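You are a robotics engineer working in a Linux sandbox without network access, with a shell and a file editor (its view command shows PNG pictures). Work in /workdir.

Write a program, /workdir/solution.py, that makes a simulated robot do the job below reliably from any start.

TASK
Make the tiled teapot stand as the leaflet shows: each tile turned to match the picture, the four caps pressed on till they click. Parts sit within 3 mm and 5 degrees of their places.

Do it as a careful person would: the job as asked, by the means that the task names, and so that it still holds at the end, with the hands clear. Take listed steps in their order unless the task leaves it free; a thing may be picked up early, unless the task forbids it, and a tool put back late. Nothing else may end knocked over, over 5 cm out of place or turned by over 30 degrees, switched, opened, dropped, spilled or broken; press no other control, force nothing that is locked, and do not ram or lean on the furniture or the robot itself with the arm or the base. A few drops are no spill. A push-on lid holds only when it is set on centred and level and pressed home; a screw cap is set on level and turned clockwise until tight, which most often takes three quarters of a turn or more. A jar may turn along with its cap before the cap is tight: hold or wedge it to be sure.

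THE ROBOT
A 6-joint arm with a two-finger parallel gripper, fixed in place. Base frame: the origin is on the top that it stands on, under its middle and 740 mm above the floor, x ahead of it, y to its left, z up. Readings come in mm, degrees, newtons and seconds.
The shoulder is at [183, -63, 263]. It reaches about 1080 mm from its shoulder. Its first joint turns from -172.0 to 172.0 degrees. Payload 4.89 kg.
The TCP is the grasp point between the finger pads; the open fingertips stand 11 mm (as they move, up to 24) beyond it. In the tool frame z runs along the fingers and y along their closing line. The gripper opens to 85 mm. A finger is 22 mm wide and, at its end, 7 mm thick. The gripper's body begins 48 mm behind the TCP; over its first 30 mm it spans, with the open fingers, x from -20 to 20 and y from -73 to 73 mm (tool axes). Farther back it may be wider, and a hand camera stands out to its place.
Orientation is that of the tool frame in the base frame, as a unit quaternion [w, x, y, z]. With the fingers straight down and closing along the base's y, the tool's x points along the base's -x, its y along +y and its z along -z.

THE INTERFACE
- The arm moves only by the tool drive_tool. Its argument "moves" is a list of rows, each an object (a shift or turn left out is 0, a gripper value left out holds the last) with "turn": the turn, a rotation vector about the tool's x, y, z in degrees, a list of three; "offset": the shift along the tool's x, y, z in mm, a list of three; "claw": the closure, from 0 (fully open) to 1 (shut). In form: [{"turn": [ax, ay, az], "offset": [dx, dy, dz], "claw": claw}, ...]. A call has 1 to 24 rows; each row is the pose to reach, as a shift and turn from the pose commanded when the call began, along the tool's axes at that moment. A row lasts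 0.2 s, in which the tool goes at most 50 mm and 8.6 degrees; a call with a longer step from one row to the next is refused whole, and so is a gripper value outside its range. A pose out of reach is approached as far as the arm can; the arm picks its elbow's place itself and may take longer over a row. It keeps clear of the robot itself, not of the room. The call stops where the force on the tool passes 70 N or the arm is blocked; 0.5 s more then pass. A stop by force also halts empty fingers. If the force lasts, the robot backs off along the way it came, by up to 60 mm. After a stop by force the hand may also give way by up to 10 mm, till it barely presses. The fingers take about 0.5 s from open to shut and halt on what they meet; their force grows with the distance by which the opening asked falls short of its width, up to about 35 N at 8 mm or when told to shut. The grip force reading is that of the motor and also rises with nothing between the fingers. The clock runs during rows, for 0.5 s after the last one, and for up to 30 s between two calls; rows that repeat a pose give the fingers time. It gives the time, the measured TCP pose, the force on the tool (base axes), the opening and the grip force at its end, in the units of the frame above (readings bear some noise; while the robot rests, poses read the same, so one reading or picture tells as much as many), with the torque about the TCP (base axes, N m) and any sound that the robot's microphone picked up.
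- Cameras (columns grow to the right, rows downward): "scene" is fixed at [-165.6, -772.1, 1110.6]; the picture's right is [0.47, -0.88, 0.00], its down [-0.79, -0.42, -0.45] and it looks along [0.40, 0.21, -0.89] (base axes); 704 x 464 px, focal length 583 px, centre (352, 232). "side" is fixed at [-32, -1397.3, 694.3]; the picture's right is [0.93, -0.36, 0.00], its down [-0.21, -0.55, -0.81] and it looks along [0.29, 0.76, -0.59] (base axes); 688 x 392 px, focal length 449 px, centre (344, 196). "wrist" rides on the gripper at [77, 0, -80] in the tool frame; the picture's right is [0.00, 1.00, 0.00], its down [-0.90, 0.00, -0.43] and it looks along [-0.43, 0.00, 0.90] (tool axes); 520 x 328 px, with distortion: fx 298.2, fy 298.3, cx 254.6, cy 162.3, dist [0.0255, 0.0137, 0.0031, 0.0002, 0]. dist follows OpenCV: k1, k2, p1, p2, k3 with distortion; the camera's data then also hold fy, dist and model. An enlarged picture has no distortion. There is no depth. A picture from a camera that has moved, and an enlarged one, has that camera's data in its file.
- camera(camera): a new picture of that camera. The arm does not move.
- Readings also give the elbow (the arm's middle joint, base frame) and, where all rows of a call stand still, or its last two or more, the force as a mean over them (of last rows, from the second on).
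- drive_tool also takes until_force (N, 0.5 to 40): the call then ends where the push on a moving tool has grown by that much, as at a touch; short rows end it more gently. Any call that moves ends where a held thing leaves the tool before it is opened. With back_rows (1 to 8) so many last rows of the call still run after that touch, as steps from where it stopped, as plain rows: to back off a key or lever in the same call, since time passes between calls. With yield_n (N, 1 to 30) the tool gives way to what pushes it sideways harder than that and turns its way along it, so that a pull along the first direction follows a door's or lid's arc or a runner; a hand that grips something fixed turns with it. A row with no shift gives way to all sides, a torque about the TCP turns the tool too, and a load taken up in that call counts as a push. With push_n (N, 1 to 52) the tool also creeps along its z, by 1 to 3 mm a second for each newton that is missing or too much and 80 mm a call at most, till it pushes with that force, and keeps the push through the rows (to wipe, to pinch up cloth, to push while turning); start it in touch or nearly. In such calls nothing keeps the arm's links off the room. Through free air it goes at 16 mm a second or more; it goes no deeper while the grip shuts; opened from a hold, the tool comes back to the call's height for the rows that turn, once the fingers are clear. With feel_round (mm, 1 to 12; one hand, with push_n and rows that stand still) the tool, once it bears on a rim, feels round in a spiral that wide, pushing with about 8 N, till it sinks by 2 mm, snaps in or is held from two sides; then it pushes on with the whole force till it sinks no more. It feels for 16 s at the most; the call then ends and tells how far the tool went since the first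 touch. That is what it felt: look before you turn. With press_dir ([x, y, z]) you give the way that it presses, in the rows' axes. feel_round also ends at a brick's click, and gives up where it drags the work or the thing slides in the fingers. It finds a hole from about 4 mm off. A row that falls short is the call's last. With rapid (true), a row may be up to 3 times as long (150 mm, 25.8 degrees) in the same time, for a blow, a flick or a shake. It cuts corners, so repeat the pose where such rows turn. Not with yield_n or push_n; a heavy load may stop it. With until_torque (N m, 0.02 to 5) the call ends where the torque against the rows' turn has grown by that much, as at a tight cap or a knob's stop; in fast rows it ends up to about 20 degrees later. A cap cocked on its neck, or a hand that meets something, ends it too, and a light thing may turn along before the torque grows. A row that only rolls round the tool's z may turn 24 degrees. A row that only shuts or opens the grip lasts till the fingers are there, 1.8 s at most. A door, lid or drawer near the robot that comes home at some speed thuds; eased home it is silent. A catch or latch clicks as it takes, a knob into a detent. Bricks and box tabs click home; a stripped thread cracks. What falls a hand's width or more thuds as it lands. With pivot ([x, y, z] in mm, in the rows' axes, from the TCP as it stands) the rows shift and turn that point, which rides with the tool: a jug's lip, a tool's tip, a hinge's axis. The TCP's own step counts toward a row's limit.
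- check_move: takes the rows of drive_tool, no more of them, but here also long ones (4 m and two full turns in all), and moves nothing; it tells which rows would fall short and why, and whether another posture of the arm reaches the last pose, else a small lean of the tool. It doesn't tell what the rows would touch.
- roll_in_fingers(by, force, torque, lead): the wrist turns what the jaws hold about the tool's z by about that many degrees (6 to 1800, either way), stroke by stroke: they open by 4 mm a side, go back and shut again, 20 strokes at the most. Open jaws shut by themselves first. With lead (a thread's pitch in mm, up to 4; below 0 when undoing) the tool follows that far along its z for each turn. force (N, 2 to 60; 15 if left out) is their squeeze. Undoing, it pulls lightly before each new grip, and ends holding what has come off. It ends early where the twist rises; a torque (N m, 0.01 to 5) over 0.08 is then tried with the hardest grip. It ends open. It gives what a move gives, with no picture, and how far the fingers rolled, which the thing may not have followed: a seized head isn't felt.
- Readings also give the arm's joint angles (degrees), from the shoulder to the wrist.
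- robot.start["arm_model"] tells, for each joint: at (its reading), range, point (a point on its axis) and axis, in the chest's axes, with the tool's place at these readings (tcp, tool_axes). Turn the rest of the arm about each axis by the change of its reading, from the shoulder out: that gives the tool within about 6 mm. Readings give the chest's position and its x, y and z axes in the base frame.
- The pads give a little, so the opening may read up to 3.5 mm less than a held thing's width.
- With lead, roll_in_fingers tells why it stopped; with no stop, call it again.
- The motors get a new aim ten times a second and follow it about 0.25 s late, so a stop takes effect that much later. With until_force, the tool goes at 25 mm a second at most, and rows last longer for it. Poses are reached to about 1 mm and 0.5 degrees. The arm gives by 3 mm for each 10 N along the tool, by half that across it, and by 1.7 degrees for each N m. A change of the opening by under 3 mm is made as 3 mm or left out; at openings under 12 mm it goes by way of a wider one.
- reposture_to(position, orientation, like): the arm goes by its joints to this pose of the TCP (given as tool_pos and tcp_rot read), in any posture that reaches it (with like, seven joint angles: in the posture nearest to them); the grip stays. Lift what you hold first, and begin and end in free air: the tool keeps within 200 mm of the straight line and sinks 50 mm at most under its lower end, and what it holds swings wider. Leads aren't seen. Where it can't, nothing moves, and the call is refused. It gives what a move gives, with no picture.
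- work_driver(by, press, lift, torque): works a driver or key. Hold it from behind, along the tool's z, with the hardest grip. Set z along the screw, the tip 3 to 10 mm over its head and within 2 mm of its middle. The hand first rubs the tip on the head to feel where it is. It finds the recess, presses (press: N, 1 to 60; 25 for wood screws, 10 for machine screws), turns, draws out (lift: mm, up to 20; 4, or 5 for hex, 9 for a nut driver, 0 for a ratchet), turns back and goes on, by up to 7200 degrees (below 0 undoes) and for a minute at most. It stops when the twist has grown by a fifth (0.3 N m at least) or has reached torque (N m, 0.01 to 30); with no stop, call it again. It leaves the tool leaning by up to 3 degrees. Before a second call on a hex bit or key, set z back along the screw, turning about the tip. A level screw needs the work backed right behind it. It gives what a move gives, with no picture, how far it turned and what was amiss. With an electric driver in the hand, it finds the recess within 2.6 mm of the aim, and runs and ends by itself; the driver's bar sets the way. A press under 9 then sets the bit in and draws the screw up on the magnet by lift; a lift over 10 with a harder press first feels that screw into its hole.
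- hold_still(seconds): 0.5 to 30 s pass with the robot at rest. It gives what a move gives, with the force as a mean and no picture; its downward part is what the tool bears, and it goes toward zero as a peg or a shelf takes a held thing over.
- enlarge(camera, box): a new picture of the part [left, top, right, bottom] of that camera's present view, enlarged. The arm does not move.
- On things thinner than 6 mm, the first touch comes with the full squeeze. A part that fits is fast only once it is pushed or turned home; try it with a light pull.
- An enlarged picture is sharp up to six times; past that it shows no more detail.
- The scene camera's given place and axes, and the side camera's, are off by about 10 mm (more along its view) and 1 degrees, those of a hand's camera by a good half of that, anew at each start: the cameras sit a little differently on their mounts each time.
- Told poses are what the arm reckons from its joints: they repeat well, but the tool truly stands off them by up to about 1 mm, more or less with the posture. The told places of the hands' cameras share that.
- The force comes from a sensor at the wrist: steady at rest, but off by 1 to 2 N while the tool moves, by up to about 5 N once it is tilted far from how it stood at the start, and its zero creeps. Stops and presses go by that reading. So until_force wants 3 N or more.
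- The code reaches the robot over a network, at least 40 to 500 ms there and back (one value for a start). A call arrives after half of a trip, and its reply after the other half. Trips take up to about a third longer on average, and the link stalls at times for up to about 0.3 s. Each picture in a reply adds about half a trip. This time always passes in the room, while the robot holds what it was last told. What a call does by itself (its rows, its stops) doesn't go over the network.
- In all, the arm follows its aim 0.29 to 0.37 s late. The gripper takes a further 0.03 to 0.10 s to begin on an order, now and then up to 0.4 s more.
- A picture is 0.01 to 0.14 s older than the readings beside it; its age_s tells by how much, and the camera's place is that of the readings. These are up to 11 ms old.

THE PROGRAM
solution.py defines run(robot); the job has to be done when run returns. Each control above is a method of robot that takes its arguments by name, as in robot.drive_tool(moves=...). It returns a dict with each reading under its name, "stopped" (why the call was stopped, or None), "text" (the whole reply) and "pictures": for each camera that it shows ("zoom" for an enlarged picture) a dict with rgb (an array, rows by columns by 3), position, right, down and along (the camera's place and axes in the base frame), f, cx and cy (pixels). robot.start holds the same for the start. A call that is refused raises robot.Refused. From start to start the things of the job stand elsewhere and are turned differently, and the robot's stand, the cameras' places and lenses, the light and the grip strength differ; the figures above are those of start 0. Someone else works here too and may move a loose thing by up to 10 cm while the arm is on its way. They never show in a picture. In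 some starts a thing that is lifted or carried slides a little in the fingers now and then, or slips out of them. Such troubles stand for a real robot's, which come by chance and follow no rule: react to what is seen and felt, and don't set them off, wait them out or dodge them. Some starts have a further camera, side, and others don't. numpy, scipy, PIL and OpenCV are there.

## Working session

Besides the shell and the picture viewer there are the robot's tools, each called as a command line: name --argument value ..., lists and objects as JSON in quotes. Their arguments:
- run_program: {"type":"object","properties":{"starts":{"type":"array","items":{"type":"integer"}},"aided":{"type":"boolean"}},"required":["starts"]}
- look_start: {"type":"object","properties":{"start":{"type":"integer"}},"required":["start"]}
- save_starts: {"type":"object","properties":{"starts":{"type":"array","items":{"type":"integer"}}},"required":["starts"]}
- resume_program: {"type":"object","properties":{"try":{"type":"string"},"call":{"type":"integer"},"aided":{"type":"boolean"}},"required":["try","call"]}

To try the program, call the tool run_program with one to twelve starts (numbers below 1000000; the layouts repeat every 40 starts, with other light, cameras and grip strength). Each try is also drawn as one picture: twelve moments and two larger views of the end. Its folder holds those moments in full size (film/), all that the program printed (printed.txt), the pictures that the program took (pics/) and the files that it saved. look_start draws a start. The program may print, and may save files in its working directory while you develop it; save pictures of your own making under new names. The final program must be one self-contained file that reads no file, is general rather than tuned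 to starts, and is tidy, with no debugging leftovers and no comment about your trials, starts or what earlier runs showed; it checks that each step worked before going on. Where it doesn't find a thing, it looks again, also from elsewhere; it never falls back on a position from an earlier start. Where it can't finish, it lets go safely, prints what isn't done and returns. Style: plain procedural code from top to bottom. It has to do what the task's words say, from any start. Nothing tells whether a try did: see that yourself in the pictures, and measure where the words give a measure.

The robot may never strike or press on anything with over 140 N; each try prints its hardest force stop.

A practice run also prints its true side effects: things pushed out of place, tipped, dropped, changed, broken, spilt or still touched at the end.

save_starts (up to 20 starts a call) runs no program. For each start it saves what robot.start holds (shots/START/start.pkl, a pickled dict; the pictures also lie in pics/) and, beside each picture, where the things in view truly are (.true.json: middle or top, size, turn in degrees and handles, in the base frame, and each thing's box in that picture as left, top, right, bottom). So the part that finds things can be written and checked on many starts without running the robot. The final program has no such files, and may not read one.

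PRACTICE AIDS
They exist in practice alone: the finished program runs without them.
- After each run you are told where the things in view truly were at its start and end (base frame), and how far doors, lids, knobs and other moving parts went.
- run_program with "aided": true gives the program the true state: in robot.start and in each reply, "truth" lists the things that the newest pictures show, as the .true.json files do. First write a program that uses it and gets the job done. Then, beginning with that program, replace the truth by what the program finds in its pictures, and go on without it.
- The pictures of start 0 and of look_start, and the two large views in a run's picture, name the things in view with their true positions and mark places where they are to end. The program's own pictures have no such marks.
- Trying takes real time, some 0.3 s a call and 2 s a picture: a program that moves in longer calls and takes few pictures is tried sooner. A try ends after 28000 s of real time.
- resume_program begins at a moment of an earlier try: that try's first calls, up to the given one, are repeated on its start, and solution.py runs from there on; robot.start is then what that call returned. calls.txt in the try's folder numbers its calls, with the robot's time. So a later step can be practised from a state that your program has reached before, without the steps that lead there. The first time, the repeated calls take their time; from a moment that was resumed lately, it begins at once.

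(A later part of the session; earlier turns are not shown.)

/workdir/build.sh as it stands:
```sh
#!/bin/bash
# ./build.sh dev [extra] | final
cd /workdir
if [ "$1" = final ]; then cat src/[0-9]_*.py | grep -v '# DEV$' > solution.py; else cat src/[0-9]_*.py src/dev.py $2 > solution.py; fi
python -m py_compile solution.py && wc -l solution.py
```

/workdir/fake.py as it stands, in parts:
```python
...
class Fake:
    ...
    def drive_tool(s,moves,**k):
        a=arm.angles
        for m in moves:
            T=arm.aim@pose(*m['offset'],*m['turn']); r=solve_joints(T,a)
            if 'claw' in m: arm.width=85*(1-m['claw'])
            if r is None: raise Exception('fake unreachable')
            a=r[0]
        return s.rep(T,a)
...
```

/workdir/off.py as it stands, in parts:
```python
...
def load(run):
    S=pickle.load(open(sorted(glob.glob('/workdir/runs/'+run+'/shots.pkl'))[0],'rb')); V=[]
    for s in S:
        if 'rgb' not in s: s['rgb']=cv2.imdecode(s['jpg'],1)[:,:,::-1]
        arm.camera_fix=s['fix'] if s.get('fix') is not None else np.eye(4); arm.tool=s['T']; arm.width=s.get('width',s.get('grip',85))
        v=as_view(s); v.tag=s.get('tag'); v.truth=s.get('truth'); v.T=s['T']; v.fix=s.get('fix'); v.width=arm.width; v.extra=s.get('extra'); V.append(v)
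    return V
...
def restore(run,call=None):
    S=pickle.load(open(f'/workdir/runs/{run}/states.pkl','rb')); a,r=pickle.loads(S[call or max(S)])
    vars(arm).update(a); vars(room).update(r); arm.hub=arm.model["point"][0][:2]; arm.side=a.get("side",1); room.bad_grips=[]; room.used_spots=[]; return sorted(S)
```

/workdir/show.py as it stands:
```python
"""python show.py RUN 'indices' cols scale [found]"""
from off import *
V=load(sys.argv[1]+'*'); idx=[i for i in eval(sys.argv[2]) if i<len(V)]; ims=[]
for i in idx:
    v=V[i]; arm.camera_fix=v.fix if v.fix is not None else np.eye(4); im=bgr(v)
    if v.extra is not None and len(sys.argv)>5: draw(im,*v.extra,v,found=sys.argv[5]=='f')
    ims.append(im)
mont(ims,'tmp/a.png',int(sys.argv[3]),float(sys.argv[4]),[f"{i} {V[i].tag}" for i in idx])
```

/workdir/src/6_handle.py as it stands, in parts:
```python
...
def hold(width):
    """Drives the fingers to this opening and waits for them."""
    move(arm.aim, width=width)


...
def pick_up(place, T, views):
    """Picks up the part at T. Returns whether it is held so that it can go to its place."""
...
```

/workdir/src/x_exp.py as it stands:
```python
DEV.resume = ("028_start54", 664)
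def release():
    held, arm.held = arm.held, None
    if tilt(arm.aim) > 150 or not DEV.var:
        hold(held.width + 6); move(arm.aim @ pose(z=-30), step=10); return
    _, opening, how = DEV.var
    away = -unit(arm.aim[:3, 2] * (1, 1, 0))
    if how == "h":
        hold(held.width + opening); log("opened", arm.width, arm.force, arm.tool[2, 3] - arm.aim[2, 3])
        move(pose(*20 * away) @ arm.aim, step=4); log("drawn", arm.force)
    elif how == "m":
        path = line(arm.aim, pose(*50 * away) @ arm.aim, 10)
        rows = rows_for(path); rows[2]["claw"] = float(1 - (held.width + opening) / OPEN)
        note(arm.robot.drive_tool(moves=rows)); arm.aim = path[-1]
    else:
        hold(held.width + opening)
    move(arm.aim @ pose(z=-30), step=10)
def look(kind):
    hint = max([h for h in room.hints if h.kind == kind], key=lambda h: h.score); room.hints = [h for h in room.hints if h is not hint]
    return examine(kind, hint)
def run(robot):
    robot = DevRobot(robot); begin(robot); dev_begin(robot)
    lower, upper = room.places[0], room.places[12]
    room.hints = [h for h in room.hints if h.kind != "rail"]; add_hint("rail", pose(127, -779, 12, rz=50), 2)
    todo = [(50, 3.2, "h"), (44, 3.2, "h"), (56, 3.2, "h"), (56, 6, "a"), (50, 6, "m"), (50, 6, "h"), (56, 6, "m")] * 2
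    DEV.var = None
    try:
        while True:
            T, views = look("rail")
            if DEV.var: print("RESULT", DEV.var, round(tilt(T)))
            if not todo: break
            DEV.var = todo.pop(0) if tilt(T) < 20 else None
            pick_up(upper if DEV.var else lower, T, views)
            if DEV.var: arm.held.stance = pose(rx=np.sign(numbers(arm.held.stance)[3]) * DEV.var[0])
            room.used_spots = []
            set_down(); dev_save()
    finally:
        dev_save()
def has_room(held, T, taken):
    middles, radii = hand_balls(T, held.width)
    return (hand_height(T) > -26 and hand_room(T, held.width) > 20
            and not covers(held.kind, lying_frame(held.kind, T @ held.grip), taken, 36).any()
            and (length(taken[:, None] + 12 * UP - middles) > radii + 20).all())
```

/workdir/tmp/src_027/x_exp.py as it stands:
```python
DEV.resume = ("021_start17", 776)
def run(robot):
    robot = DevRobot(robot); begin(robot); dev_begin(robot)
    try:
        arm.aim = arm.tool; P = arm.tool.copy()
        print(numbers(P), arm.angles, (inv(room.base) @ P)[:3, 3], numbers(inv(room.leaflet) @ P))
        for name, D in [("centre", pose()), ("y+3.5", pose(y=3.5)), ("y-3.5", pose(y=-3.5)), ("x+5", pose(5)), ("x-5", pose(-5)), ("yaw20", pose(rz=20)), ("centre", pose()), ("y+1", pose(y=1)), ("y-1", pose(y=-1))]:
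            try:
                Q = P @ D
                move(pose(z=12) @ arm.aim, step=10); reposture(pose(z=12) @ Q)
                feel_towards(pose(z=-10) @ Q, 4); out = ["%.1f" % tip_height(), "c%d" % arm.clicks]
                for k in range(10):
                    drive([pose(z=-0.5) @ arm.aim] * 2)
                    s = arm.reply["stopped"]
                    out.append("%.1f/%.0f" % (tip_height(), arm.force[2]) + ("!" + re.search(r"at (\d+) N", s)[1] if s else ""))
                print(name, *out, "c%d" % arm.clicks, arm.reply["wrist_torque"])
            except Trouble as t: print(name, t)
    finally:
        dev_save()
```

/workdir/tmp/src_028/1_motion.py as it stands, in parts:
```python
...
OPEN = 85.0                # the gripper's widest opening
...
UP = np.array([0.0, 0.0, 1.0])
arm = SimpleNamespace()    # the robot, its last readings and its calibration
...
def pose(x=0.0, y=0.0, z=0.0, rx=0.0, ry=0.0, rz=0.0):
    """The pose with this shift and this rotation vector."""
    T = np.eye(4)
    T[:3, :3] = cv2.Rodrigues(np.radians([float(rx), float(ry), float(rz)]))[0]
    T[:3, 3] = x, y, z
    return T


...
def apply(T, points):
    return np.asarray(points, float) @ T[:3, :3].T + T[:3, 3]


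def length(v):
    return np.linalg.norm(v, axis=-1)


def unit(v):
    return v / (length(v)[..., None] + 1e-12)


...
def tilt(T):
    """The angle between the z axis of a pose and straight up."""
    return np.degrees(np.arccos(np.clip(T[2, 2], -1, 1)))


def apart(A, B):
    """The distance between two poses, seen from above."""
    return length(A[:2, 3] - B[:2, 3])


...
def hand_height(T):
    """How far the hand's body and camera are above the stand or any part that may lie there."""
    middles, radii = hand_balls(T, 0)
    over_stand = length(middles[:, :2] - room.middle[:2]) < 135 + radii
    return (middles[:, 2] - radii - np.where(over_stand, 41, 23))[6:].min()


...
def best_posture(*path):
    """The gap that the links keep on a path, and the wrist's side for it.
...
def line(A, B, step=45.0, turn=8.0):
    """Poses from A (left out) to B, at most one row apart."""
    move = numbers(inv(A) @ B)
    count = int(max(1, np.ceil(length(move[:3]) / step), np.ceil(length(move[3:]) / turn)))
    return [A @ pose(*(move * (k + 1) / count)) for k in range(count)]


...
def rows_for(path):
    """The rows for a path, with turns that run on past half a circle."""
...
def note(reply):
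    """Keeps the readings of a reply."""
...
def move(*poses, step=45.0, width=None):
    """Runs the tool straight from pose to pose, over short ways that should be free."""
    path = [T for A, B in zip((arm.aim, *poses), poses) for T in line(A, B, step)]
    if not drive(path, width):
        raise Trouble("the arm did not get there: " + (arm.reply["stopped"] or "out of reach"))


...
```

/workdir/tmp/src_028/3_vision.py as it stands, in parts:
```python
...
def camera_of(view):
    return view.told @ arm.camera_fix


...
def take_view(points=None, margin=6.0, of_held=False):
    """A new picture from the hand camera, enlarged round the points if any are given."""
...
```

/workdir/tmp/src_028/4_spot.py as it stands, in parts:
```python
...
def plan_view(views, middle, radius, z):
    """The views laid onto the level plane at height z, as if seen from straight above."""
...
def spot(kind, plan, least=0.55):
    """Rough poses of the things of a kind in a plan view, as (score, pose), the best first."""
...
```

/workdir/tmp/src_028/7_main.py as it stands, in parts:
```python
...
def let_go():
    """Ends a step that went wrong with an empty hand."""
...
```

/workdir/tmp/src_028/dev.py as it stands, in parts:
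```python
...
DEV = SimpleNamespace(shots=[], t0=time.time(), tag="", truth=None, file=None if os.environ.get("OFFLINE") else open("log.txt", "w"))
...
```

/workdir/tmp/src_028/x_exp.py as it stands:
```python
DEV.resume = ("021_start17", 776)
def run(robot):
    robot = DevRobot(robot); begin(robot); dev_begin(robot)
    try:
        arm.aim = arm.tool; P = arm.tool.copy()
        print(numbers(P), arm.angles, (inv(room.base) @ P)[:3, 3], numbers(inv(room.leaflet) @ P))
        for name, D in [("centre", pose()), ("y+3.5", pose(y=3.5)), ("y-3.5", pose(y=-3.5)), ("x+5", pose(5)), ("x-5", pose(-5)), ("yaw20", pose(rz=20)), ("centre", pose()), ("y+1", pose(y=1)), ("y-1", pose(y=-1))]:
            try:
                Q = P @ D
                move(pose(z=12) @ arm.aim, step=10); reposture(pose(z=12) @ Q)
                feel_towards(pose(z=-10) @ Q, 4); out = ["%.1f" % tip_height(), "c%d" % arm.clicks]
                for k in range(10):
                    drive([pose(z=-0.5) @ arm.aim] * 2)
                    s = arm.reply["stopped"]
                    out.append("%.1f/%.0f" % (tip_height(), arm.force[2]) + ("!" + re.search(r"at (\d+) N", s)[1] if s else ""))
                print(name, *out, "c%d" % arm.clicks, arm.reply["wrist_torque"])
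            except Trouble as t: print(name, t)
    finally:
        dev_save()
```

```bash
cd /workdir && grep -E '^\[ (6|7|8|9)[0-9][0-9]\||^\[10[0-9][0-9]\|' runs/028_start11/log.txt | grep -v lies | sed 's/  */ /g; s/| truth.*//' | uniq | cut -c1-190 | head -70; grep -e "set down" -e opened -e drawn -e '!!' runs/029_start54/log.txt | sed 's/  */ /g' | cut -c1-220; python show.py 028_start11 '[29,30,31,32]' 2 1.4 f
```

```text
[ 600| 96] anchor [-0.26 -0.01 0.2 -0.26 0.01 0.01]
[ 606| 96] SWUNG 1 [ 435.88 -136.81 150. ] [-39.4 2.7 0. 136.3 139. 90.1 90.1]
[ 637|101] check: [-64.87 159.51 323.71] (row 11: the arm would meet the robot's body; short by 14.0 mm and 7.0 degrees; no clear p
[ 637|101] check: [-64.87 159.51 323.71] (row 10: the arm would meet the robot's body; short by 11.0 mm and 14.0 degrees; no clear 
[ 637|101] check: [-122.1 196.37 323.71] (row 11: the arm would meet the robot's body; short by 17.0 mm and 6.0 degrees; no clear p
[ 637|101] check: [-122.1 196.37 323.71] (row 9: the arm would meet the robot's body; short by 9.0 mm and 3.0 degrees; no clear pos
[ 637|101] check: [-21.57 226.56 333.96] (row 16: the arm would meet the robot's body; short by 5.0 mm and 5.0 degrees; no clear po
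[ 637|101] check: [-21.57 226.56 333.96] (row 16: the arm would meet the robot's body; short by 9.0 mm and 8.0 degrees; no clear po
[ 637|101] check: [-99.65 320.13 323.71] (row 8: the arm would meet the robot's body; short by 24.0 mm and 2.0 degrees; no clear po
[ 637|101] check: [-99.65 320.13 323.71] (row 8: the arm would meet the robot's body; short by 33.0 mm and 2.0 degrees; no clear po
[ 637|101] check: [ 1.52 348.87 315.87] (row 21: the arm would meet the robot's body; short by 5.0 mm and 12.0 degrees; no clear p
[ 653|101] !! out of reach, approached as far as the arm can: row 23 (row 23: the arm would meet the robot's body; short by 31.0 mm and 2.0 degrees)
[ 653|101] check: [-136.51 262.89 323.71] (row 1: the arm would meet the robot's body; short by 5.0 mm and 5.0 degrees; no clear pos
[ 653|101] check: [-136.51 262.89 323.71] (row 1: the arm would meet the robot's body; short by 5.0 mm and 6.0 degrees; no clear pos
[ 653|101] check: [-88.01 211.96 331.58] (row 1: the arm would meet the robot's body; short by 10.0 mm and 6.0 degrees; no clear po
[ 653|101] check: [-88.01 211.96 331.58] (row 1: the arm would meet the robot's body; short by 37.0 mm and 0.0 degrees; no clear po
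[ 657|101] anchor [ 0.07 0.27 -0.19 -0.13 0.22 0.26]
[ 762|116] check: [-63.83 253.86 323.72] (row 7: the arm would meet the robot's body; short by 21.0 mm and 3.0 degrees; no clear po
[ 762|116] check: [-63.83 253.86 323.72] (row 6: the arm would meet the robot's body; short by 30.0 mm and 4.0 degrees; no clear po
[ 762|116] check: [-131.65 104.2 323.72] (row 8: the arm would meet the robot's body; short by 31.0 mm and 7.0 degrees; no clear po
[ 762|116] check: [-131.65 104.2 323.72] (row 9: the arm would meet the robot's body; short by 10.0 mm and 6.0 degrees; no clear po
[ 762|116] check: [-125.83 281.95 323.72] (row 12: the arm would meet the robot's body; short by 28.0 mm and 4.0 degrees; no clear p
[ 762|116] check: [-125.83 281.95 323.72] (row 10: the arm would meet the robot's body; short by 24.0 mm and 6.0 degrees; no clear p
[ 762|116] check: [-79.84 231.06 329.95] (row 8: the arm would meet the robot's body; short by 26.0 mm and 1.0 degrees; no clear po
[ 762|116] check: [-79.84 231.06 329.95] (row 6: the arm would meet the robot's body; short by 16.0 mm and 1.0 degrees; no clear po
[ 762|116] check: [-193.64 132.29 323.72] (row 12: the arm would meet the robot's body; short by 10.0 mm and 3.0 degrees; no clear p
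[ 762|116] check: [-193.64 132.29 323.72] (row 8: the arm would meet the robot's body; short by 14.0 mm and 5.0 degrees; no clear po
[ 762|116] check: [-108.19 169.33 334.24] (row 7: the arm would meet the robot's body; short by 12.0 mm and 2.0 degrees; no clear po
[ 762|116] check: [-108.19 169.33 334.24] (row 5: the arm would meet the robot's body; short by 16.0 mm and 3.0 degrees; no clear po
[ 762|116] check: [-189.53 257.98 323.72] (row 10: the arm would meet the robot's body; short by 23.0 mm and 14.0 degrees; no clear 
[ 762|116] check: [-189.53 257.98 323.72] (row 6: the arm would meet the robot's body; short by 3.0 mm and 5.0 degrees; no clear pos
[ 762|116] check: [-103.15 294.08 319.13] (row 4: the arm would meet the robot's body; short by 14.0 mm and 2.0 degrees; no clear po
[ 762|116] check: [-103.15 294.08 319.13] (row 5: the arm would meet the robot's body; short by 5.0 mm and 1.0 degrees; no clear pos
[ 762|116] check: [-217.62 195.99 323.72] (row 8: the arm would meet the robot's body; short by 19.0 mm and 8.0 degrees; no clear po
[ 762|116] check: [-217.62 195.99 323.72] (row 4: the arm would meet the robot's body; short by 14.0 mm and 13.0 degrees; no clear p
[ 762|116] check: [-171.6 145.06 329.49] (row 10: the arm would meet the robot's body; short by 23.0 mm and 5.0 degrees; no clear p
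[ 762|116] check: [-171.6 145.06 329.49] (row 6: the arm would meet the robot's body; short by 10.0 mm and 2.0 degrees; no clear po
[ 762|116] check: [-164.47 321.48 308.12] (row 9: the arm would meet the robot's body; short by 3.0 mm and 1.0 degrees; no clear pos
[ 762|116] check: [-164.47 321.48 308.12] (row 9: the arm would meet the robot's body; short by 8.0 mm and 5.0 degrees; no clear pos
[ 762|116] check: [-119.96 272.11 326.16] (row 5: the arm would meet the robot's body; short by 25.0 mm and 1.0 degrees; no clear po
[ 762|116] check: [-119.96 272.11 326.16] (row 5: the arm would meet the robot's body; short by 25.0 mm and 2.0 degrees; no clear po
[ 762|116] check: [-232.92 172.46 318.47] (row 8: the arm would meet the robot's body; short by 19.0 mm and 6.0 degrees; no clear po
[ 762|116] check: [-232.92 172.46 318.47] (row 5: the arm would meet the robot's body; short by 6.0 mm and 5.0 degrees; no clear pos
[ 762|116] check: [-149.1 211.18 334.61] (row 4: the arm would meet the robot's body; short by 7.0 mm and 1.0 degrees; no clear pos
[ 762|116] check: [-149.1 211.18 334.61] (row 5: the arm would meet the robot's body; short by 16.0 mm and 6.0 degrees; no clear po
[ 762|116] check: [-227.88 297.21 303.36] (row 17: the arm would meet the robot's body; short by 10.0 mm and 5.0 degrees; no clear p
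[ 762|116] check: [-227.88 297.21 303.36] (row 22: the arm would meet the robot's body; short by 24.0 mm and 5.0 degrees; no clear p
[ 855|128] TROUBLE no flower tile is to be found
[ 855|128] ===== flower tile [0. 0.] call 514
[ 924|137] check: [-60.32 162.28 323.73] (row 10: the arm would meet the robot's body; short by 5.0 mm and 2.0 degrees; no clear po
[ 924|137] check: [-60.32 162.28 323.73] (row 11: the arm would meet the robot's body; short by 10.0 mm and 10.0 degrees; no clear 
[ 924|137] check: [-116.98 199.95 323.73] (row 13: the arm would meet the robot's body; short by 4.0 mm and 2.0 degrees; no clear po
[ 924|137] check: [-116.98 199.95 323.73] (row 15: the arm would meet the robot's body; short by 9.0 mm and 11.0 degrees; no clear p
[ 924|137] check: [-15.6 228.88 333.94] (row 12: the arm would meet the robot's body; short by 16.0 mm and 5.0 degrees; no clear p
[ 924|137] check: [-15.6 228.88 333.94] (row 19: the arm would meet the robot's body; short by 19.0 mm and 2.0 degrees; no clear p
[ 924|137] check: [-92.74 323.31 323.73] (row 20: the arm would meet the robot's body; short by 11.0 mm and 5.0 degrees; no clear p
[ 924|137] check: [-92.74 323.31 323.73] (row 20: the arm would meet the robot's body; short by 28.0 mm and 14.0 degrees; no clear 
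[ 924|137] check: [ 9.25 350.77 315.75] (row 5: the arm would meet the robot's body; short by 27.0 mm and 2.0 degrees; no clear po
[ 924|137] check: [-130.41 266.65 323.73] (row 18: the arm would meet the robot's body; short by 9.0 mm and 4.0 degrees; no clear po
[ 924|137] check: [-130.41 266.65 323.73] (row 15: the arm would meet the robot's body; short by 18.0 mm and 12.0 degrees; no clear 
[ 924|137] check: [-82.23 215.27 331.67] (row 16: the arm would meet the robot's body; short by 8.0 mm and 4.0 degrees; no clear po
[ 924|137] check: [-82.23 215.27 331.67] (row 14: the arm would meet the robot's body; short by 12.0 mm and 5.0 degrees; no clear p
[ 985|143] examine flower tile [318.06 183.01 20. ] 0.66 [(0.73, 2)]
[ 988|145] -> [315.97 184.91 15.46] yaw 2.18 tilt 15.4 q 0.95 
[ 988|145] plan cost 169.06 yaw 91.13 lean 15.4 stance [0. 0. 0.] True room 116.17
[ 994|146] pregrasp [-0.01 -0.16 -0.17 0.01 0.02 0.01] 0.95
[ 999|146] gripped 48.1 of 47.44 force [1.2 0.2 0.7] [ 0.66 0.48 0.19 -0.21 0.22 0.19]
[1006|147] base check [0.14 0.01 0.07] 0.95
[1008|148] held [-0.27 -0.44 0.14] [-0.22 0.03 0.24] at [-0.99 0.03 17.01] q 0.94 w 48.1 
[1010|148] lined up 0 [ 0.28 -0. 0.38 -0. ]
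[ 957| 7] set down -2.35 [ 28.55 -689.97 11.66] 49.76
[ 958| 7] opened 20.7 [-2.5 4.2 0.7] 0.5
[ 960| 7] drawn [-3.2 4.6 0.3]
[ 994| 14] set down -1.04 [ 28.37 -690. 11.03] 43.69
[ 996| 14] opened 20.7 [-1.9 3.3 -1.2] -0.1
[ 997| 14] drawn [-2.5 3.1 -0.9]
[1032| 21] set down -2.43 [ 27.95 -689.48 12.52] 56.03
[1033| 21] opened 20.7 [-2.8 3.6 0. ] 0.5
[1035| 21] drawn [-3.6 3.6 -1. ]
[1070| 28] set down -2.43 [ 27.65 -689.42 12.27] 55.71
[1107| 35] set down -2.55 [ 28.29 -689.75 10.82] 49.68
[1143| 42] set down -2.15 [ 28.01 -689.97 11.1 ] 50.12
[1144| 42] opened 23.6 [-1.8 3. 0.9] 0.6
[1146| 42] drawn [-2.7 4.5 0.3]
[1181| 49] set down -2.63 [ 27.92 -689.88 12.19] 55.9
[1218| 56] set down -2.35 [ 28.13 -689.49 11.21] 50.0
[1219| 56] opened 20.3 [-2. 3.9 0.5] 0.5
[1221| 56] drawn [-3.2 3.6 -0.1]
[1255| 63] set down -0.74 [ 27.89 -690.45 11.99] 43.93
[1257| 63] opened 20.7 [-2.2 2.6 -1.1] -0.1
[1258| 63] drawn [-2.5 2.6 -1.7]
[1293| 70] set down -2.63 [ 27.96 -689.78 12.36] 56.04
[1294| 70] opened 20.7 [-3.5 4.3 -0.3] 0.4
[1296| 70] drawn [-2.9 4.5 0.1]
[1332| 77] set down -2.43 [ 27.77 -689.56 12.53] 55.99
[1368| 84] set down -2.35 [ 27.78 -689.42 11.31] 49.86
[1405| 91] set down -2.14 [ 27.38 -690.11 9.98] 39.81
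[1442| 98] set down -2.55 [ 27.85 -689.52 11.02] 49.72
[1443| 98] opened 23.6 [-3.2 2.3 0.4] 0.8
[1445| 98] drawn [-3.7 2.9 -0.2]
[1446| 98] !! out of reach, approached as far as the arm can: row 1 (row 1: joint 3 at its end (1 is at the shoulder); short by 12.0 mm and 0.0 degrees)
```

View /workdir/tmp/a.png

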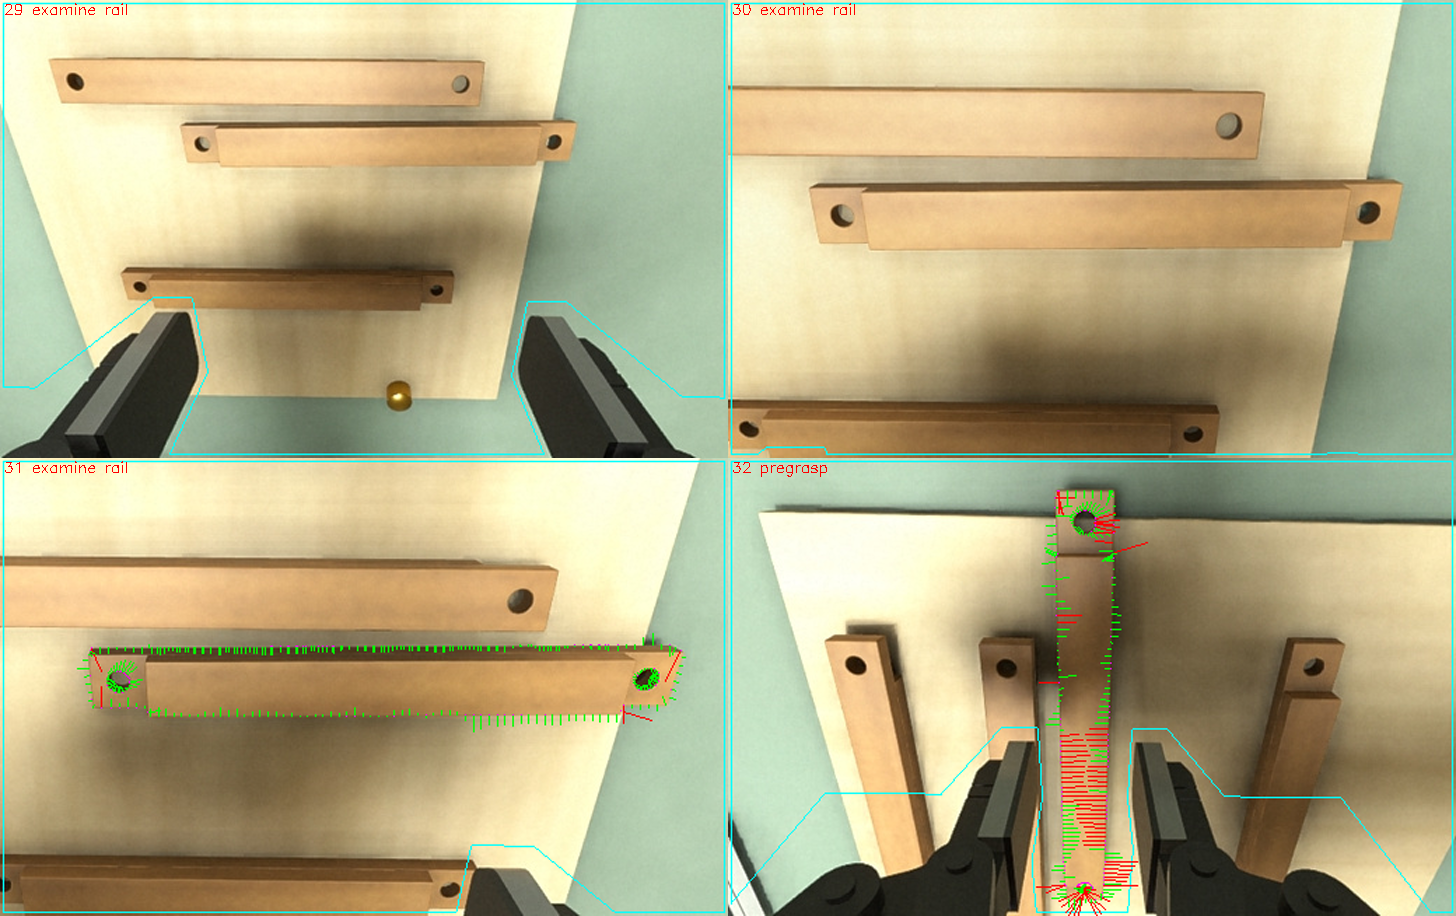

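```bash
cd /workdir && python - <<'E'
s=open('src/x_exp.py').read()
a=s.index('def release'); b=s.index('def look(')
s=s[:a]+'''def peek(tag):
    take_view()
    t = min([t for t in DEV.shots[-1]["truth"] if "rail" in t["name"]], key=lambda t: length(t["centre"] - arm.tool[:3, 3]))
    print("  ", tag, t["centre"], t["tilt"], "w", arm.width, "F", arm.force, "z", round(arm.tool[2, 3], 1), round(arm.aim[2, 3], 1))
def release():
    held, arm.held = arm.held, None
    if tilt(arm.aim) > 150 or not DEV.var:
        hold(held.width + 6); move(arm.aim @ pose(z=-30), step=10); return
    _, opening, how = DEV.var
    away = -unit(arm.aim[:3, 2] * (1, 1, 0))
    peek("touch")
    move(pose(z=-how) @ arm.aim); peek("pressed")
    hold(held.width + opening); peek("open")
    for k in range(4):
        move(pose(*3 * away) @ arm.aim, step=4); peek("away")
    move(pose(z=40) @ arm.aim, step=10)
'''+s[b:]
import re
s=re.sub(r'todo = \[.*\n','todo = [(50, 3.2, 0), (56, 3.2, 0), (50, 3.2, 3), (56, 3.2, 3), (44, 3.2, 3)]\n',s)
open('src/x_exp.py','w').write(s)
E
./build.sh dev src/x_exp.py; cat > t9.py <<'E'
from off import *
V=load('028_start11'); restore('028_start11',361)
P=np.array([316,185,20.]); ims=[]
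for i,v in enumerate(V[:146]):
    if v.tag not in ('survey','examine flower tile'): continue
    pl=plan_view([v],P,60,20)
    if pl.known[20:40,20:40].mean()<0.3: continue
    f=spot('flower tile',pl,0.2); g=spot('flower tile',plan_view([v],apply(camera_of(v),400*UP),330,20),0.35)
    print(i,[(round(float(s),2),round(apart(T,pose(*P)))) for s,T in f][:1],[round(float(s),2) for s,T in g][:4])
    ims.append(cv2.resize(pl.rgb[:,:,::-1].astype(np.uint8),None,fx=3,fy=3))
ims=ims[:24]; ims+=[ims[0]*0]*(-len(ims)%8)
cv2.imwrite('tmp/a.png',np.vstack([np.hstack(ims[k:k+8]) for k in range(0,len(ims),8)]))
E
python t9.py
```

```text
1829 solution.py
0 [] []
9 [(0.21, 11)] []
12 [(0.23, 13)] []
110 [(0.23, 11)] []
113 [(0.22, 13)] []
124 [(0.23, 11)] []
127 [(0.23, 11)] []
136 [(0.66, 3)] [0.66]
138 [(0.23, 11)] []
139 [(0.23, 11)] []
142 [(0.72, 2)] [0.73]
143 [(0.72, 2)] [0.73]
144 [(0.75, 2)] [0.76]
```

resume_program --try "028_start54" --call 664 --aided true

```text
start 54: the program crashed; ended at 1144 s after 177 calls; force stops 0; side effects: none; picture: runs/030_start54/film.png
truly, at the start (base frame, mm): slate base middle [322.0, -557.0, 18.0], turned -62.0 degrees; flower tile middle [349.0, -325.0, 16.0], turned -83.0 degrees; border tile middle [220.0, -174.0, 16.0], turned -2.0 degrees; corner tile middle [400.0, -260.0, 16.0], turned -92.0 degrees; border tile middle [305.0, -148.0, 16.0], turned -57.0 degrees; corner tile middle [220.0, -260.0, 16.0], turned 2.0 degrees; border tile middle [425.0, -333.0, 16.0], turned -61.0 degrees; corner tile middle [310.0, -260.0, 16.0], turned 88.0 degrees; border tile middle [460.0, -158.0, 13.0], turned 13.0 degrees; corner tile middle [220.0, -346.0, 16.0], turned -178.0 degrees; frame rail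 middle [260.0, -840.0, 16.0], turned -90.0 degrees; frame rail middle [312.0, -840.0, 16.0], turned -90.0 degrees; frame rail middle [369.0, -840.0, 16.0], turned -90.0 degrees; frame rail middle [421.0, -840.0, 16.0], turned -90.0 degrees; corner cap middle [239.0, -723.0, 15.0], turned 167.0 degrees; corner cap middle [150.0, -849.0, 6.0], turned -154.0 degrees
truly, at the end (base frame, mm): slate base middle [322.0, -555.0, 18.0], turned -62.0 degrees; flower tile middle [323.0, -556.0, 21.0], turned -62.0 degrees; border tile middle [346.0, -598.0, 21.0], turned 28.0 degrees; corner tile middle [257.0, -536.0, 21.0], turned -62.0 degrees; border tile middle [365.0, -532.0, 21.0], turned 118.0 degrees; corner tile middle [303.0, -621.0, 21.0], turned 28.0 degrees; border tile middle [299.0, -513.0, 21.0], turned -152.0 degrees; corner tile middle [342.0, -490.0, 21.0], turned -152.0 degrees; border tile middle [280.0, -578.0, 21.0], turned -62.0 degrees; corner tile middle [388.0, -575.0, 21.0], turned 118.0 degrees; frame rail middle [361.0, -628.0, 21.0], turned 29.0 degrees; frame rail middle [283.0, -483.0, 21.0], turned -152.0 degrees; frame rail middle [31.0, -697.0, 7.0], turned 19.0 degrees; frame rail middle [250.0, -594.0, 21.0], turned -62.0 degrees; corner cap middle [239.0, -723.0, 15.0], turned 167.0 degrees; corner cap middle [150.0, -849.0, 6.0], turned -154.0 degrees
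 0 w 20.7 F [-3.3  4.   0.2] z 28.3 27.7
   away [23.0, -687.0, 7.0] 0 w 20.7 F [-3.1  3.  -0.9] z 28.4 27.7
RESULT (50, 3.2, 0) 0
   touch [28.0, -690.0, 13.0] 56 w 18.1 F [ 3.3 -2.   2.9] z 26.7 26.6
   pressed [28.0, -690.0, 13.0] 56 w 18.1 F [ 3.3 -1.9  2.8] z 26.7 26.6
   open [30.0, -694.0, 7.0] 0 w 20.7 F [ 4.2 -1.7  5.1] z 27.2 26.6
   away [30.0, -694.0, 7.0] 0 w 20.7 F [ 3.7 -2.3  4.2] z 27.2 26.6
   away [30.0, -694.0, 7.0] 0 w 20.7 F [ 4.  -2.5  3.7] z 26.7 26.6
   away [30.0, -694.0, 7.0] 0 w 20.7 F [ 4.1 -2.4  3. ] z 27.2 26.6
   away [30.0, -694.0, 7.0] 0 w 20.7 F [ 3.  -2.9  3.6] z 26.7 26.6
RESULT (56, 3.2, 0) 0
   touch [28.0, -690.0, 11.0] 50 w 18.1 F [ 3.  -1.5  2.5] z 27.6 27.7
   pressed [28.0, -690.0, 11.0] 50 w 18.1 F [ 3.6 -1.1  9.7] z 27.7 24.7
   open [30.0, -696.0, 7.0] 0 w 20.3 F [ 4.  -2.4  4.4] z 28.0 24.7
   away [30.0, -696.0, 7.0] 0 w 20.7 F [ 2.9 -3.2  4.4] z 25.2 24.7
   away [30.0, -696.0, 7.0] 0 w 20.7 F [ 3.4 -3.   4.5] z 25.4 24.7
   away [30.0, -696.0, 7.0] 0 w 21.3 F [ 3.2 -2.8  3.8] z 25.0 24.7
   away [30.0, -696.0, 7.0] 0 w 20.7 F [ 3.1 -2.8  4. ] z 25.5 24.7
RESULT (50, 3.2, 3) 0
   touch [28.0, -691.0, 12.0] 56 w 18.1 F [ 4.  -1.2  4.1] z 27.0 26.8
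   pressed [28.0, -691.0, 12.0] 56 w 18.1 F [ 3.8 -1.  10.4] z 26.4 23.8
   open [31.0, -697.0, 7.0] 0 w 20.7 F [ 4.4 -2.   3.9] z 26.9 23.8
   away [31.0, -697.0, 7.0] 0 w 21.3 F [ 3.9 -1.7  5.3] z 24.3 23.8
   away [31.0, -697.0, 7.0] 0 w 21.3 F [ 3.5 -2.3  5. ] z 24.4 23.8
   away [31.0, -697.0, 7.0] 0 w 21.3 F [ 5.6 -2.9  4.6] z 24.0 23.8
   away [31.0, -697.0, 7.0] 0 w 20.7 F [ 5.3 -3.3  4.4] z 24.0 23.8
RESULT (56, 3.2, 3) 0
Traceback (most recent call last):
  File "solution.py", line 1819, in run
    pick_up(upper if DEV.var else lower, T, views)
    ~~~~~~~^^^^^^^^^^^^^^^^^^^^^^^^^^^^^^^^^^^^^^^
  File "solution.py", line 1334, in pick_up
    if feel_towards(above(grasp, 40), 10, 4) or not (kind in TILES or sits_in_fingers()):
       ~~~~~~~~~~~~^^^^^^^^^^^^^^^^^^^^^^^^^
  File "solution.py", line 434, in feel_towards
    raise Trouble("the arm did not get there: " + (arm.reply["stopped"] or "out of reach"))
<run_path>.Trouble: the arm did not get there: stopped in row 9: the held thing left the tool; the commanded pose is now the measured one
```

View /workdir/tmp/a.png

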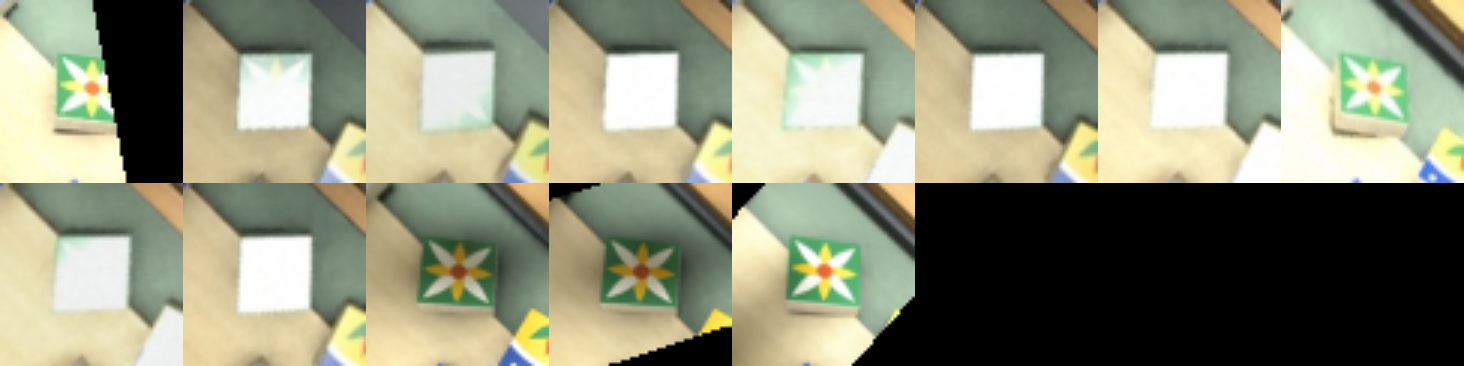

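```bash
cd /workdir && python - <<'E'
s=open('src/x_exp.py').read()
a=s.index('def release'); b=s.index('def look(')
s=s[:a]+'''def release():
    held, arm.held = arm.held, None
    if tilt(arm.aim) > 160 or not DEV.var:
        hold(held.width + 6); move(arm.aim @ pose(z=-30), step=10); return
    _, depth, opening, how = DEV.var
    away = -unit(arm.aim[:3, 2] * (1, 1, 0))
    if how == 0:
        peek("touch")
        hold(held.width + opening); peek("open")
        for k in range(3):
            move(pose(*5 * away) @ arm.aim, step=4); peek("away")
    else:
        path = line(arm.aim, pose(*90 * away + 2 * UP) @ arm.aim, 30.1)
        rows = rows_for(path); rows[how]["claw"] = float(1 - (held.width + opening) / OPEN)
        note(arm.robot.drive_tool(moves=rows)); arm.aim = path[-1]
    move(pose(z=40) @ arm.aim, step=10)
_gp = grasp_pose
def grasp_pose(place, T, frame, pitch):
    g, w = _gp(place, T, frame, pitch)
    return (g @ pose(z=DEV.var[1] - 6) if DEV.var else g), w
'''+s[b:]
import re
s=re.sub(r'todo = \[.*\n','todo = [(35, 9, 3.2, 0), (40, 8, 3.2, 0), (28, 11, 4, 0), (45, 6, 6, 1), (45, 6, 6, 2), (50, 6, 6, 1), (50, 6, 6, 2)]\n',s)
s=s.replace('''            pick_up(upper if DEV.var else lower, T, views)
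''','''            try:
                pick_up(upper if DEV.var else lower, T, views)
            except Trouble as e:
                print(e); let_go(); todo = [DEV.var] * bool(DEV.var) + todo; DEV.var = None; continue
''').replace('round(tilt(T)))','round(tilt(T)), T[:2, 3])').replace('''"w", arm.width, "F", arm.force, "z", round(arm.tool[2, 3], 1), round(arm.aim[2, 3], 1))''',''')''').replace('return (hand_height(T) > -26','return (best_posture(T @ pose(z=-120))[0] > 15 and hand_height(T) > -26')
open('src/x_exp.py','w').write(s)
E
./build.sh dev src/x_exp.py
```

```text
1840 solution.py
```

resume_program --try "028_start54" --call 664 --aided true

```text
start 54: the program ran to its end; ended at 1316 s after 286 calls; force stops 0; side effects: none; picture: runs/031_start54/film.png
truly, at the start (base frame, mm): slate base middle [322.0, -557.0, 18.0], turned -62.0 degrees; flower tile middle [349.0, -325.0, 16.0], turned -83.0 degrees; border tile middle [220.0, -174.0, 16.0], turned -2.0 degrees; corner tile middle [400.0, -260.0, 16.0], turned -92.0 degrees; border tile middle [305.0, -148.0, 16.0], turned -57.0 degrees; corner tile middle [220.0, -260.0, 16.0], turned 2.0 degrees; border tile middle [425.0, -333.0, 16.0], turned -61.0 degrees; corner tile middle [310.0, -260.0, 16.0], turned 88.0 degrees; border tile middle [460.0, -158.0, 13.0], turned 13.0 degrees; corner tile middle [220.0, -346.0, 16.0], turned -178.0 degrees; frame rail middle [260.0, -840.0, 16.0], turned -90.0 degrees; frame rail middle [312.0, -840.0, 16.0], turned -90.0 degrees; frame rail middle [369.0, -840.0, 16.0], turned -90.0 degrees; frame rail middle [421.0, -840.0, 16.0], turned -90.0 degrees; corner cap middle [239.0, -723.0, 15.0], turned 167.0 degrees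; corner cap middle [150.0, -849.0, 6.0], turned -154.0 degrees
truly, at the end (base frame, mm): slate base middle [322.0, -555.0, 18.0], turned -62.0 degrees; flower tile middle [323.0, -556.0, 21.0], turned -62.0 degrees; border tile middle [346.0, -598.0, 21.0], turned 28.0 degrees; corner tile middle [257.0, -536.0, 21.0], turned -62.0 degrees; border tile middle [365.0, -532.0, 21.0], turned 118.0 degrees; corner tile middle [303.0, -621.0, 21.0], turned 28.0 degrees; border tile middle [299.0, -513.0, 21.0], turned -152.0 degrees; corner tile middle [342.0, -490.0, 21.0], turned -152.0 degrees; border tile middle [280.0, -578.0, 21.0], turned -62.0 degrees; corner tile middle [388.0, -575.0, 21.0], turned 118.0 degrees; frame rail middle [361.0, -628.0, 21.0], turned 29.0 degrees; frame rail middle [283.0, -483.0, 21.0], turned -152.0 degrees; frame rail middle [-22.0, -705.0, 7.0], turned -71.0 degrees; frame rail middle [250.0, -594.0, 21.0], turned -62.0 degrees; corner cap middle [239.0, -723.0, 15.0], turned 167.0 degrees; corner cap middle [150.0, -849.0, 6.0], turned -154.0 degrees
   touch [28.0, -691.0, 11.0] 34
   open [27.0, -690.0, 10.0] 27
   away [30.0, -692.0, 11.0] 34
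   away [33.0, -696.0, 11.0] 34
   away [37.0, -698.0, 11.0] 34
RESULT (35, 9, 3.2, 0) 0 [  33.98 -695.35]
   touch [28.0, -690.0, 11.0] 40
   open [26.0, -702.0, 7.0] 0
   away [26.0, -702.0, 7.0] 0
   away [26.0, -702.0, 7.0] 0
   away [26.0, -702.0, 7.0] 0
RESULT (40, 8, 3.2, 0) 0 [  25.81 -701.54]
   touch [28.0, -690.0, 10.0] 28
   open [27.0, -692.0, 7.0] 0
   away [28.0, -691.0, 7.0] 0
   away [28.0, -690.0, 7.0] 0
   away [29.0, -689.0, 7.0] 0
RESULT (28, 11, 4, 0) 0 [  29.07 -688.9 ]
RESULT (45, 6, 6, 1) 90 [  35.94 -675.93]
RESULT (45, 6, 6, 2) 0 [  -8.88 -701.04]
RESULT (50, 6, 6, 1) 90 [   7.8  -695.53]
RESULT (50, 6, 6, 2) 0 [ -21.82 -704.6 ]
```

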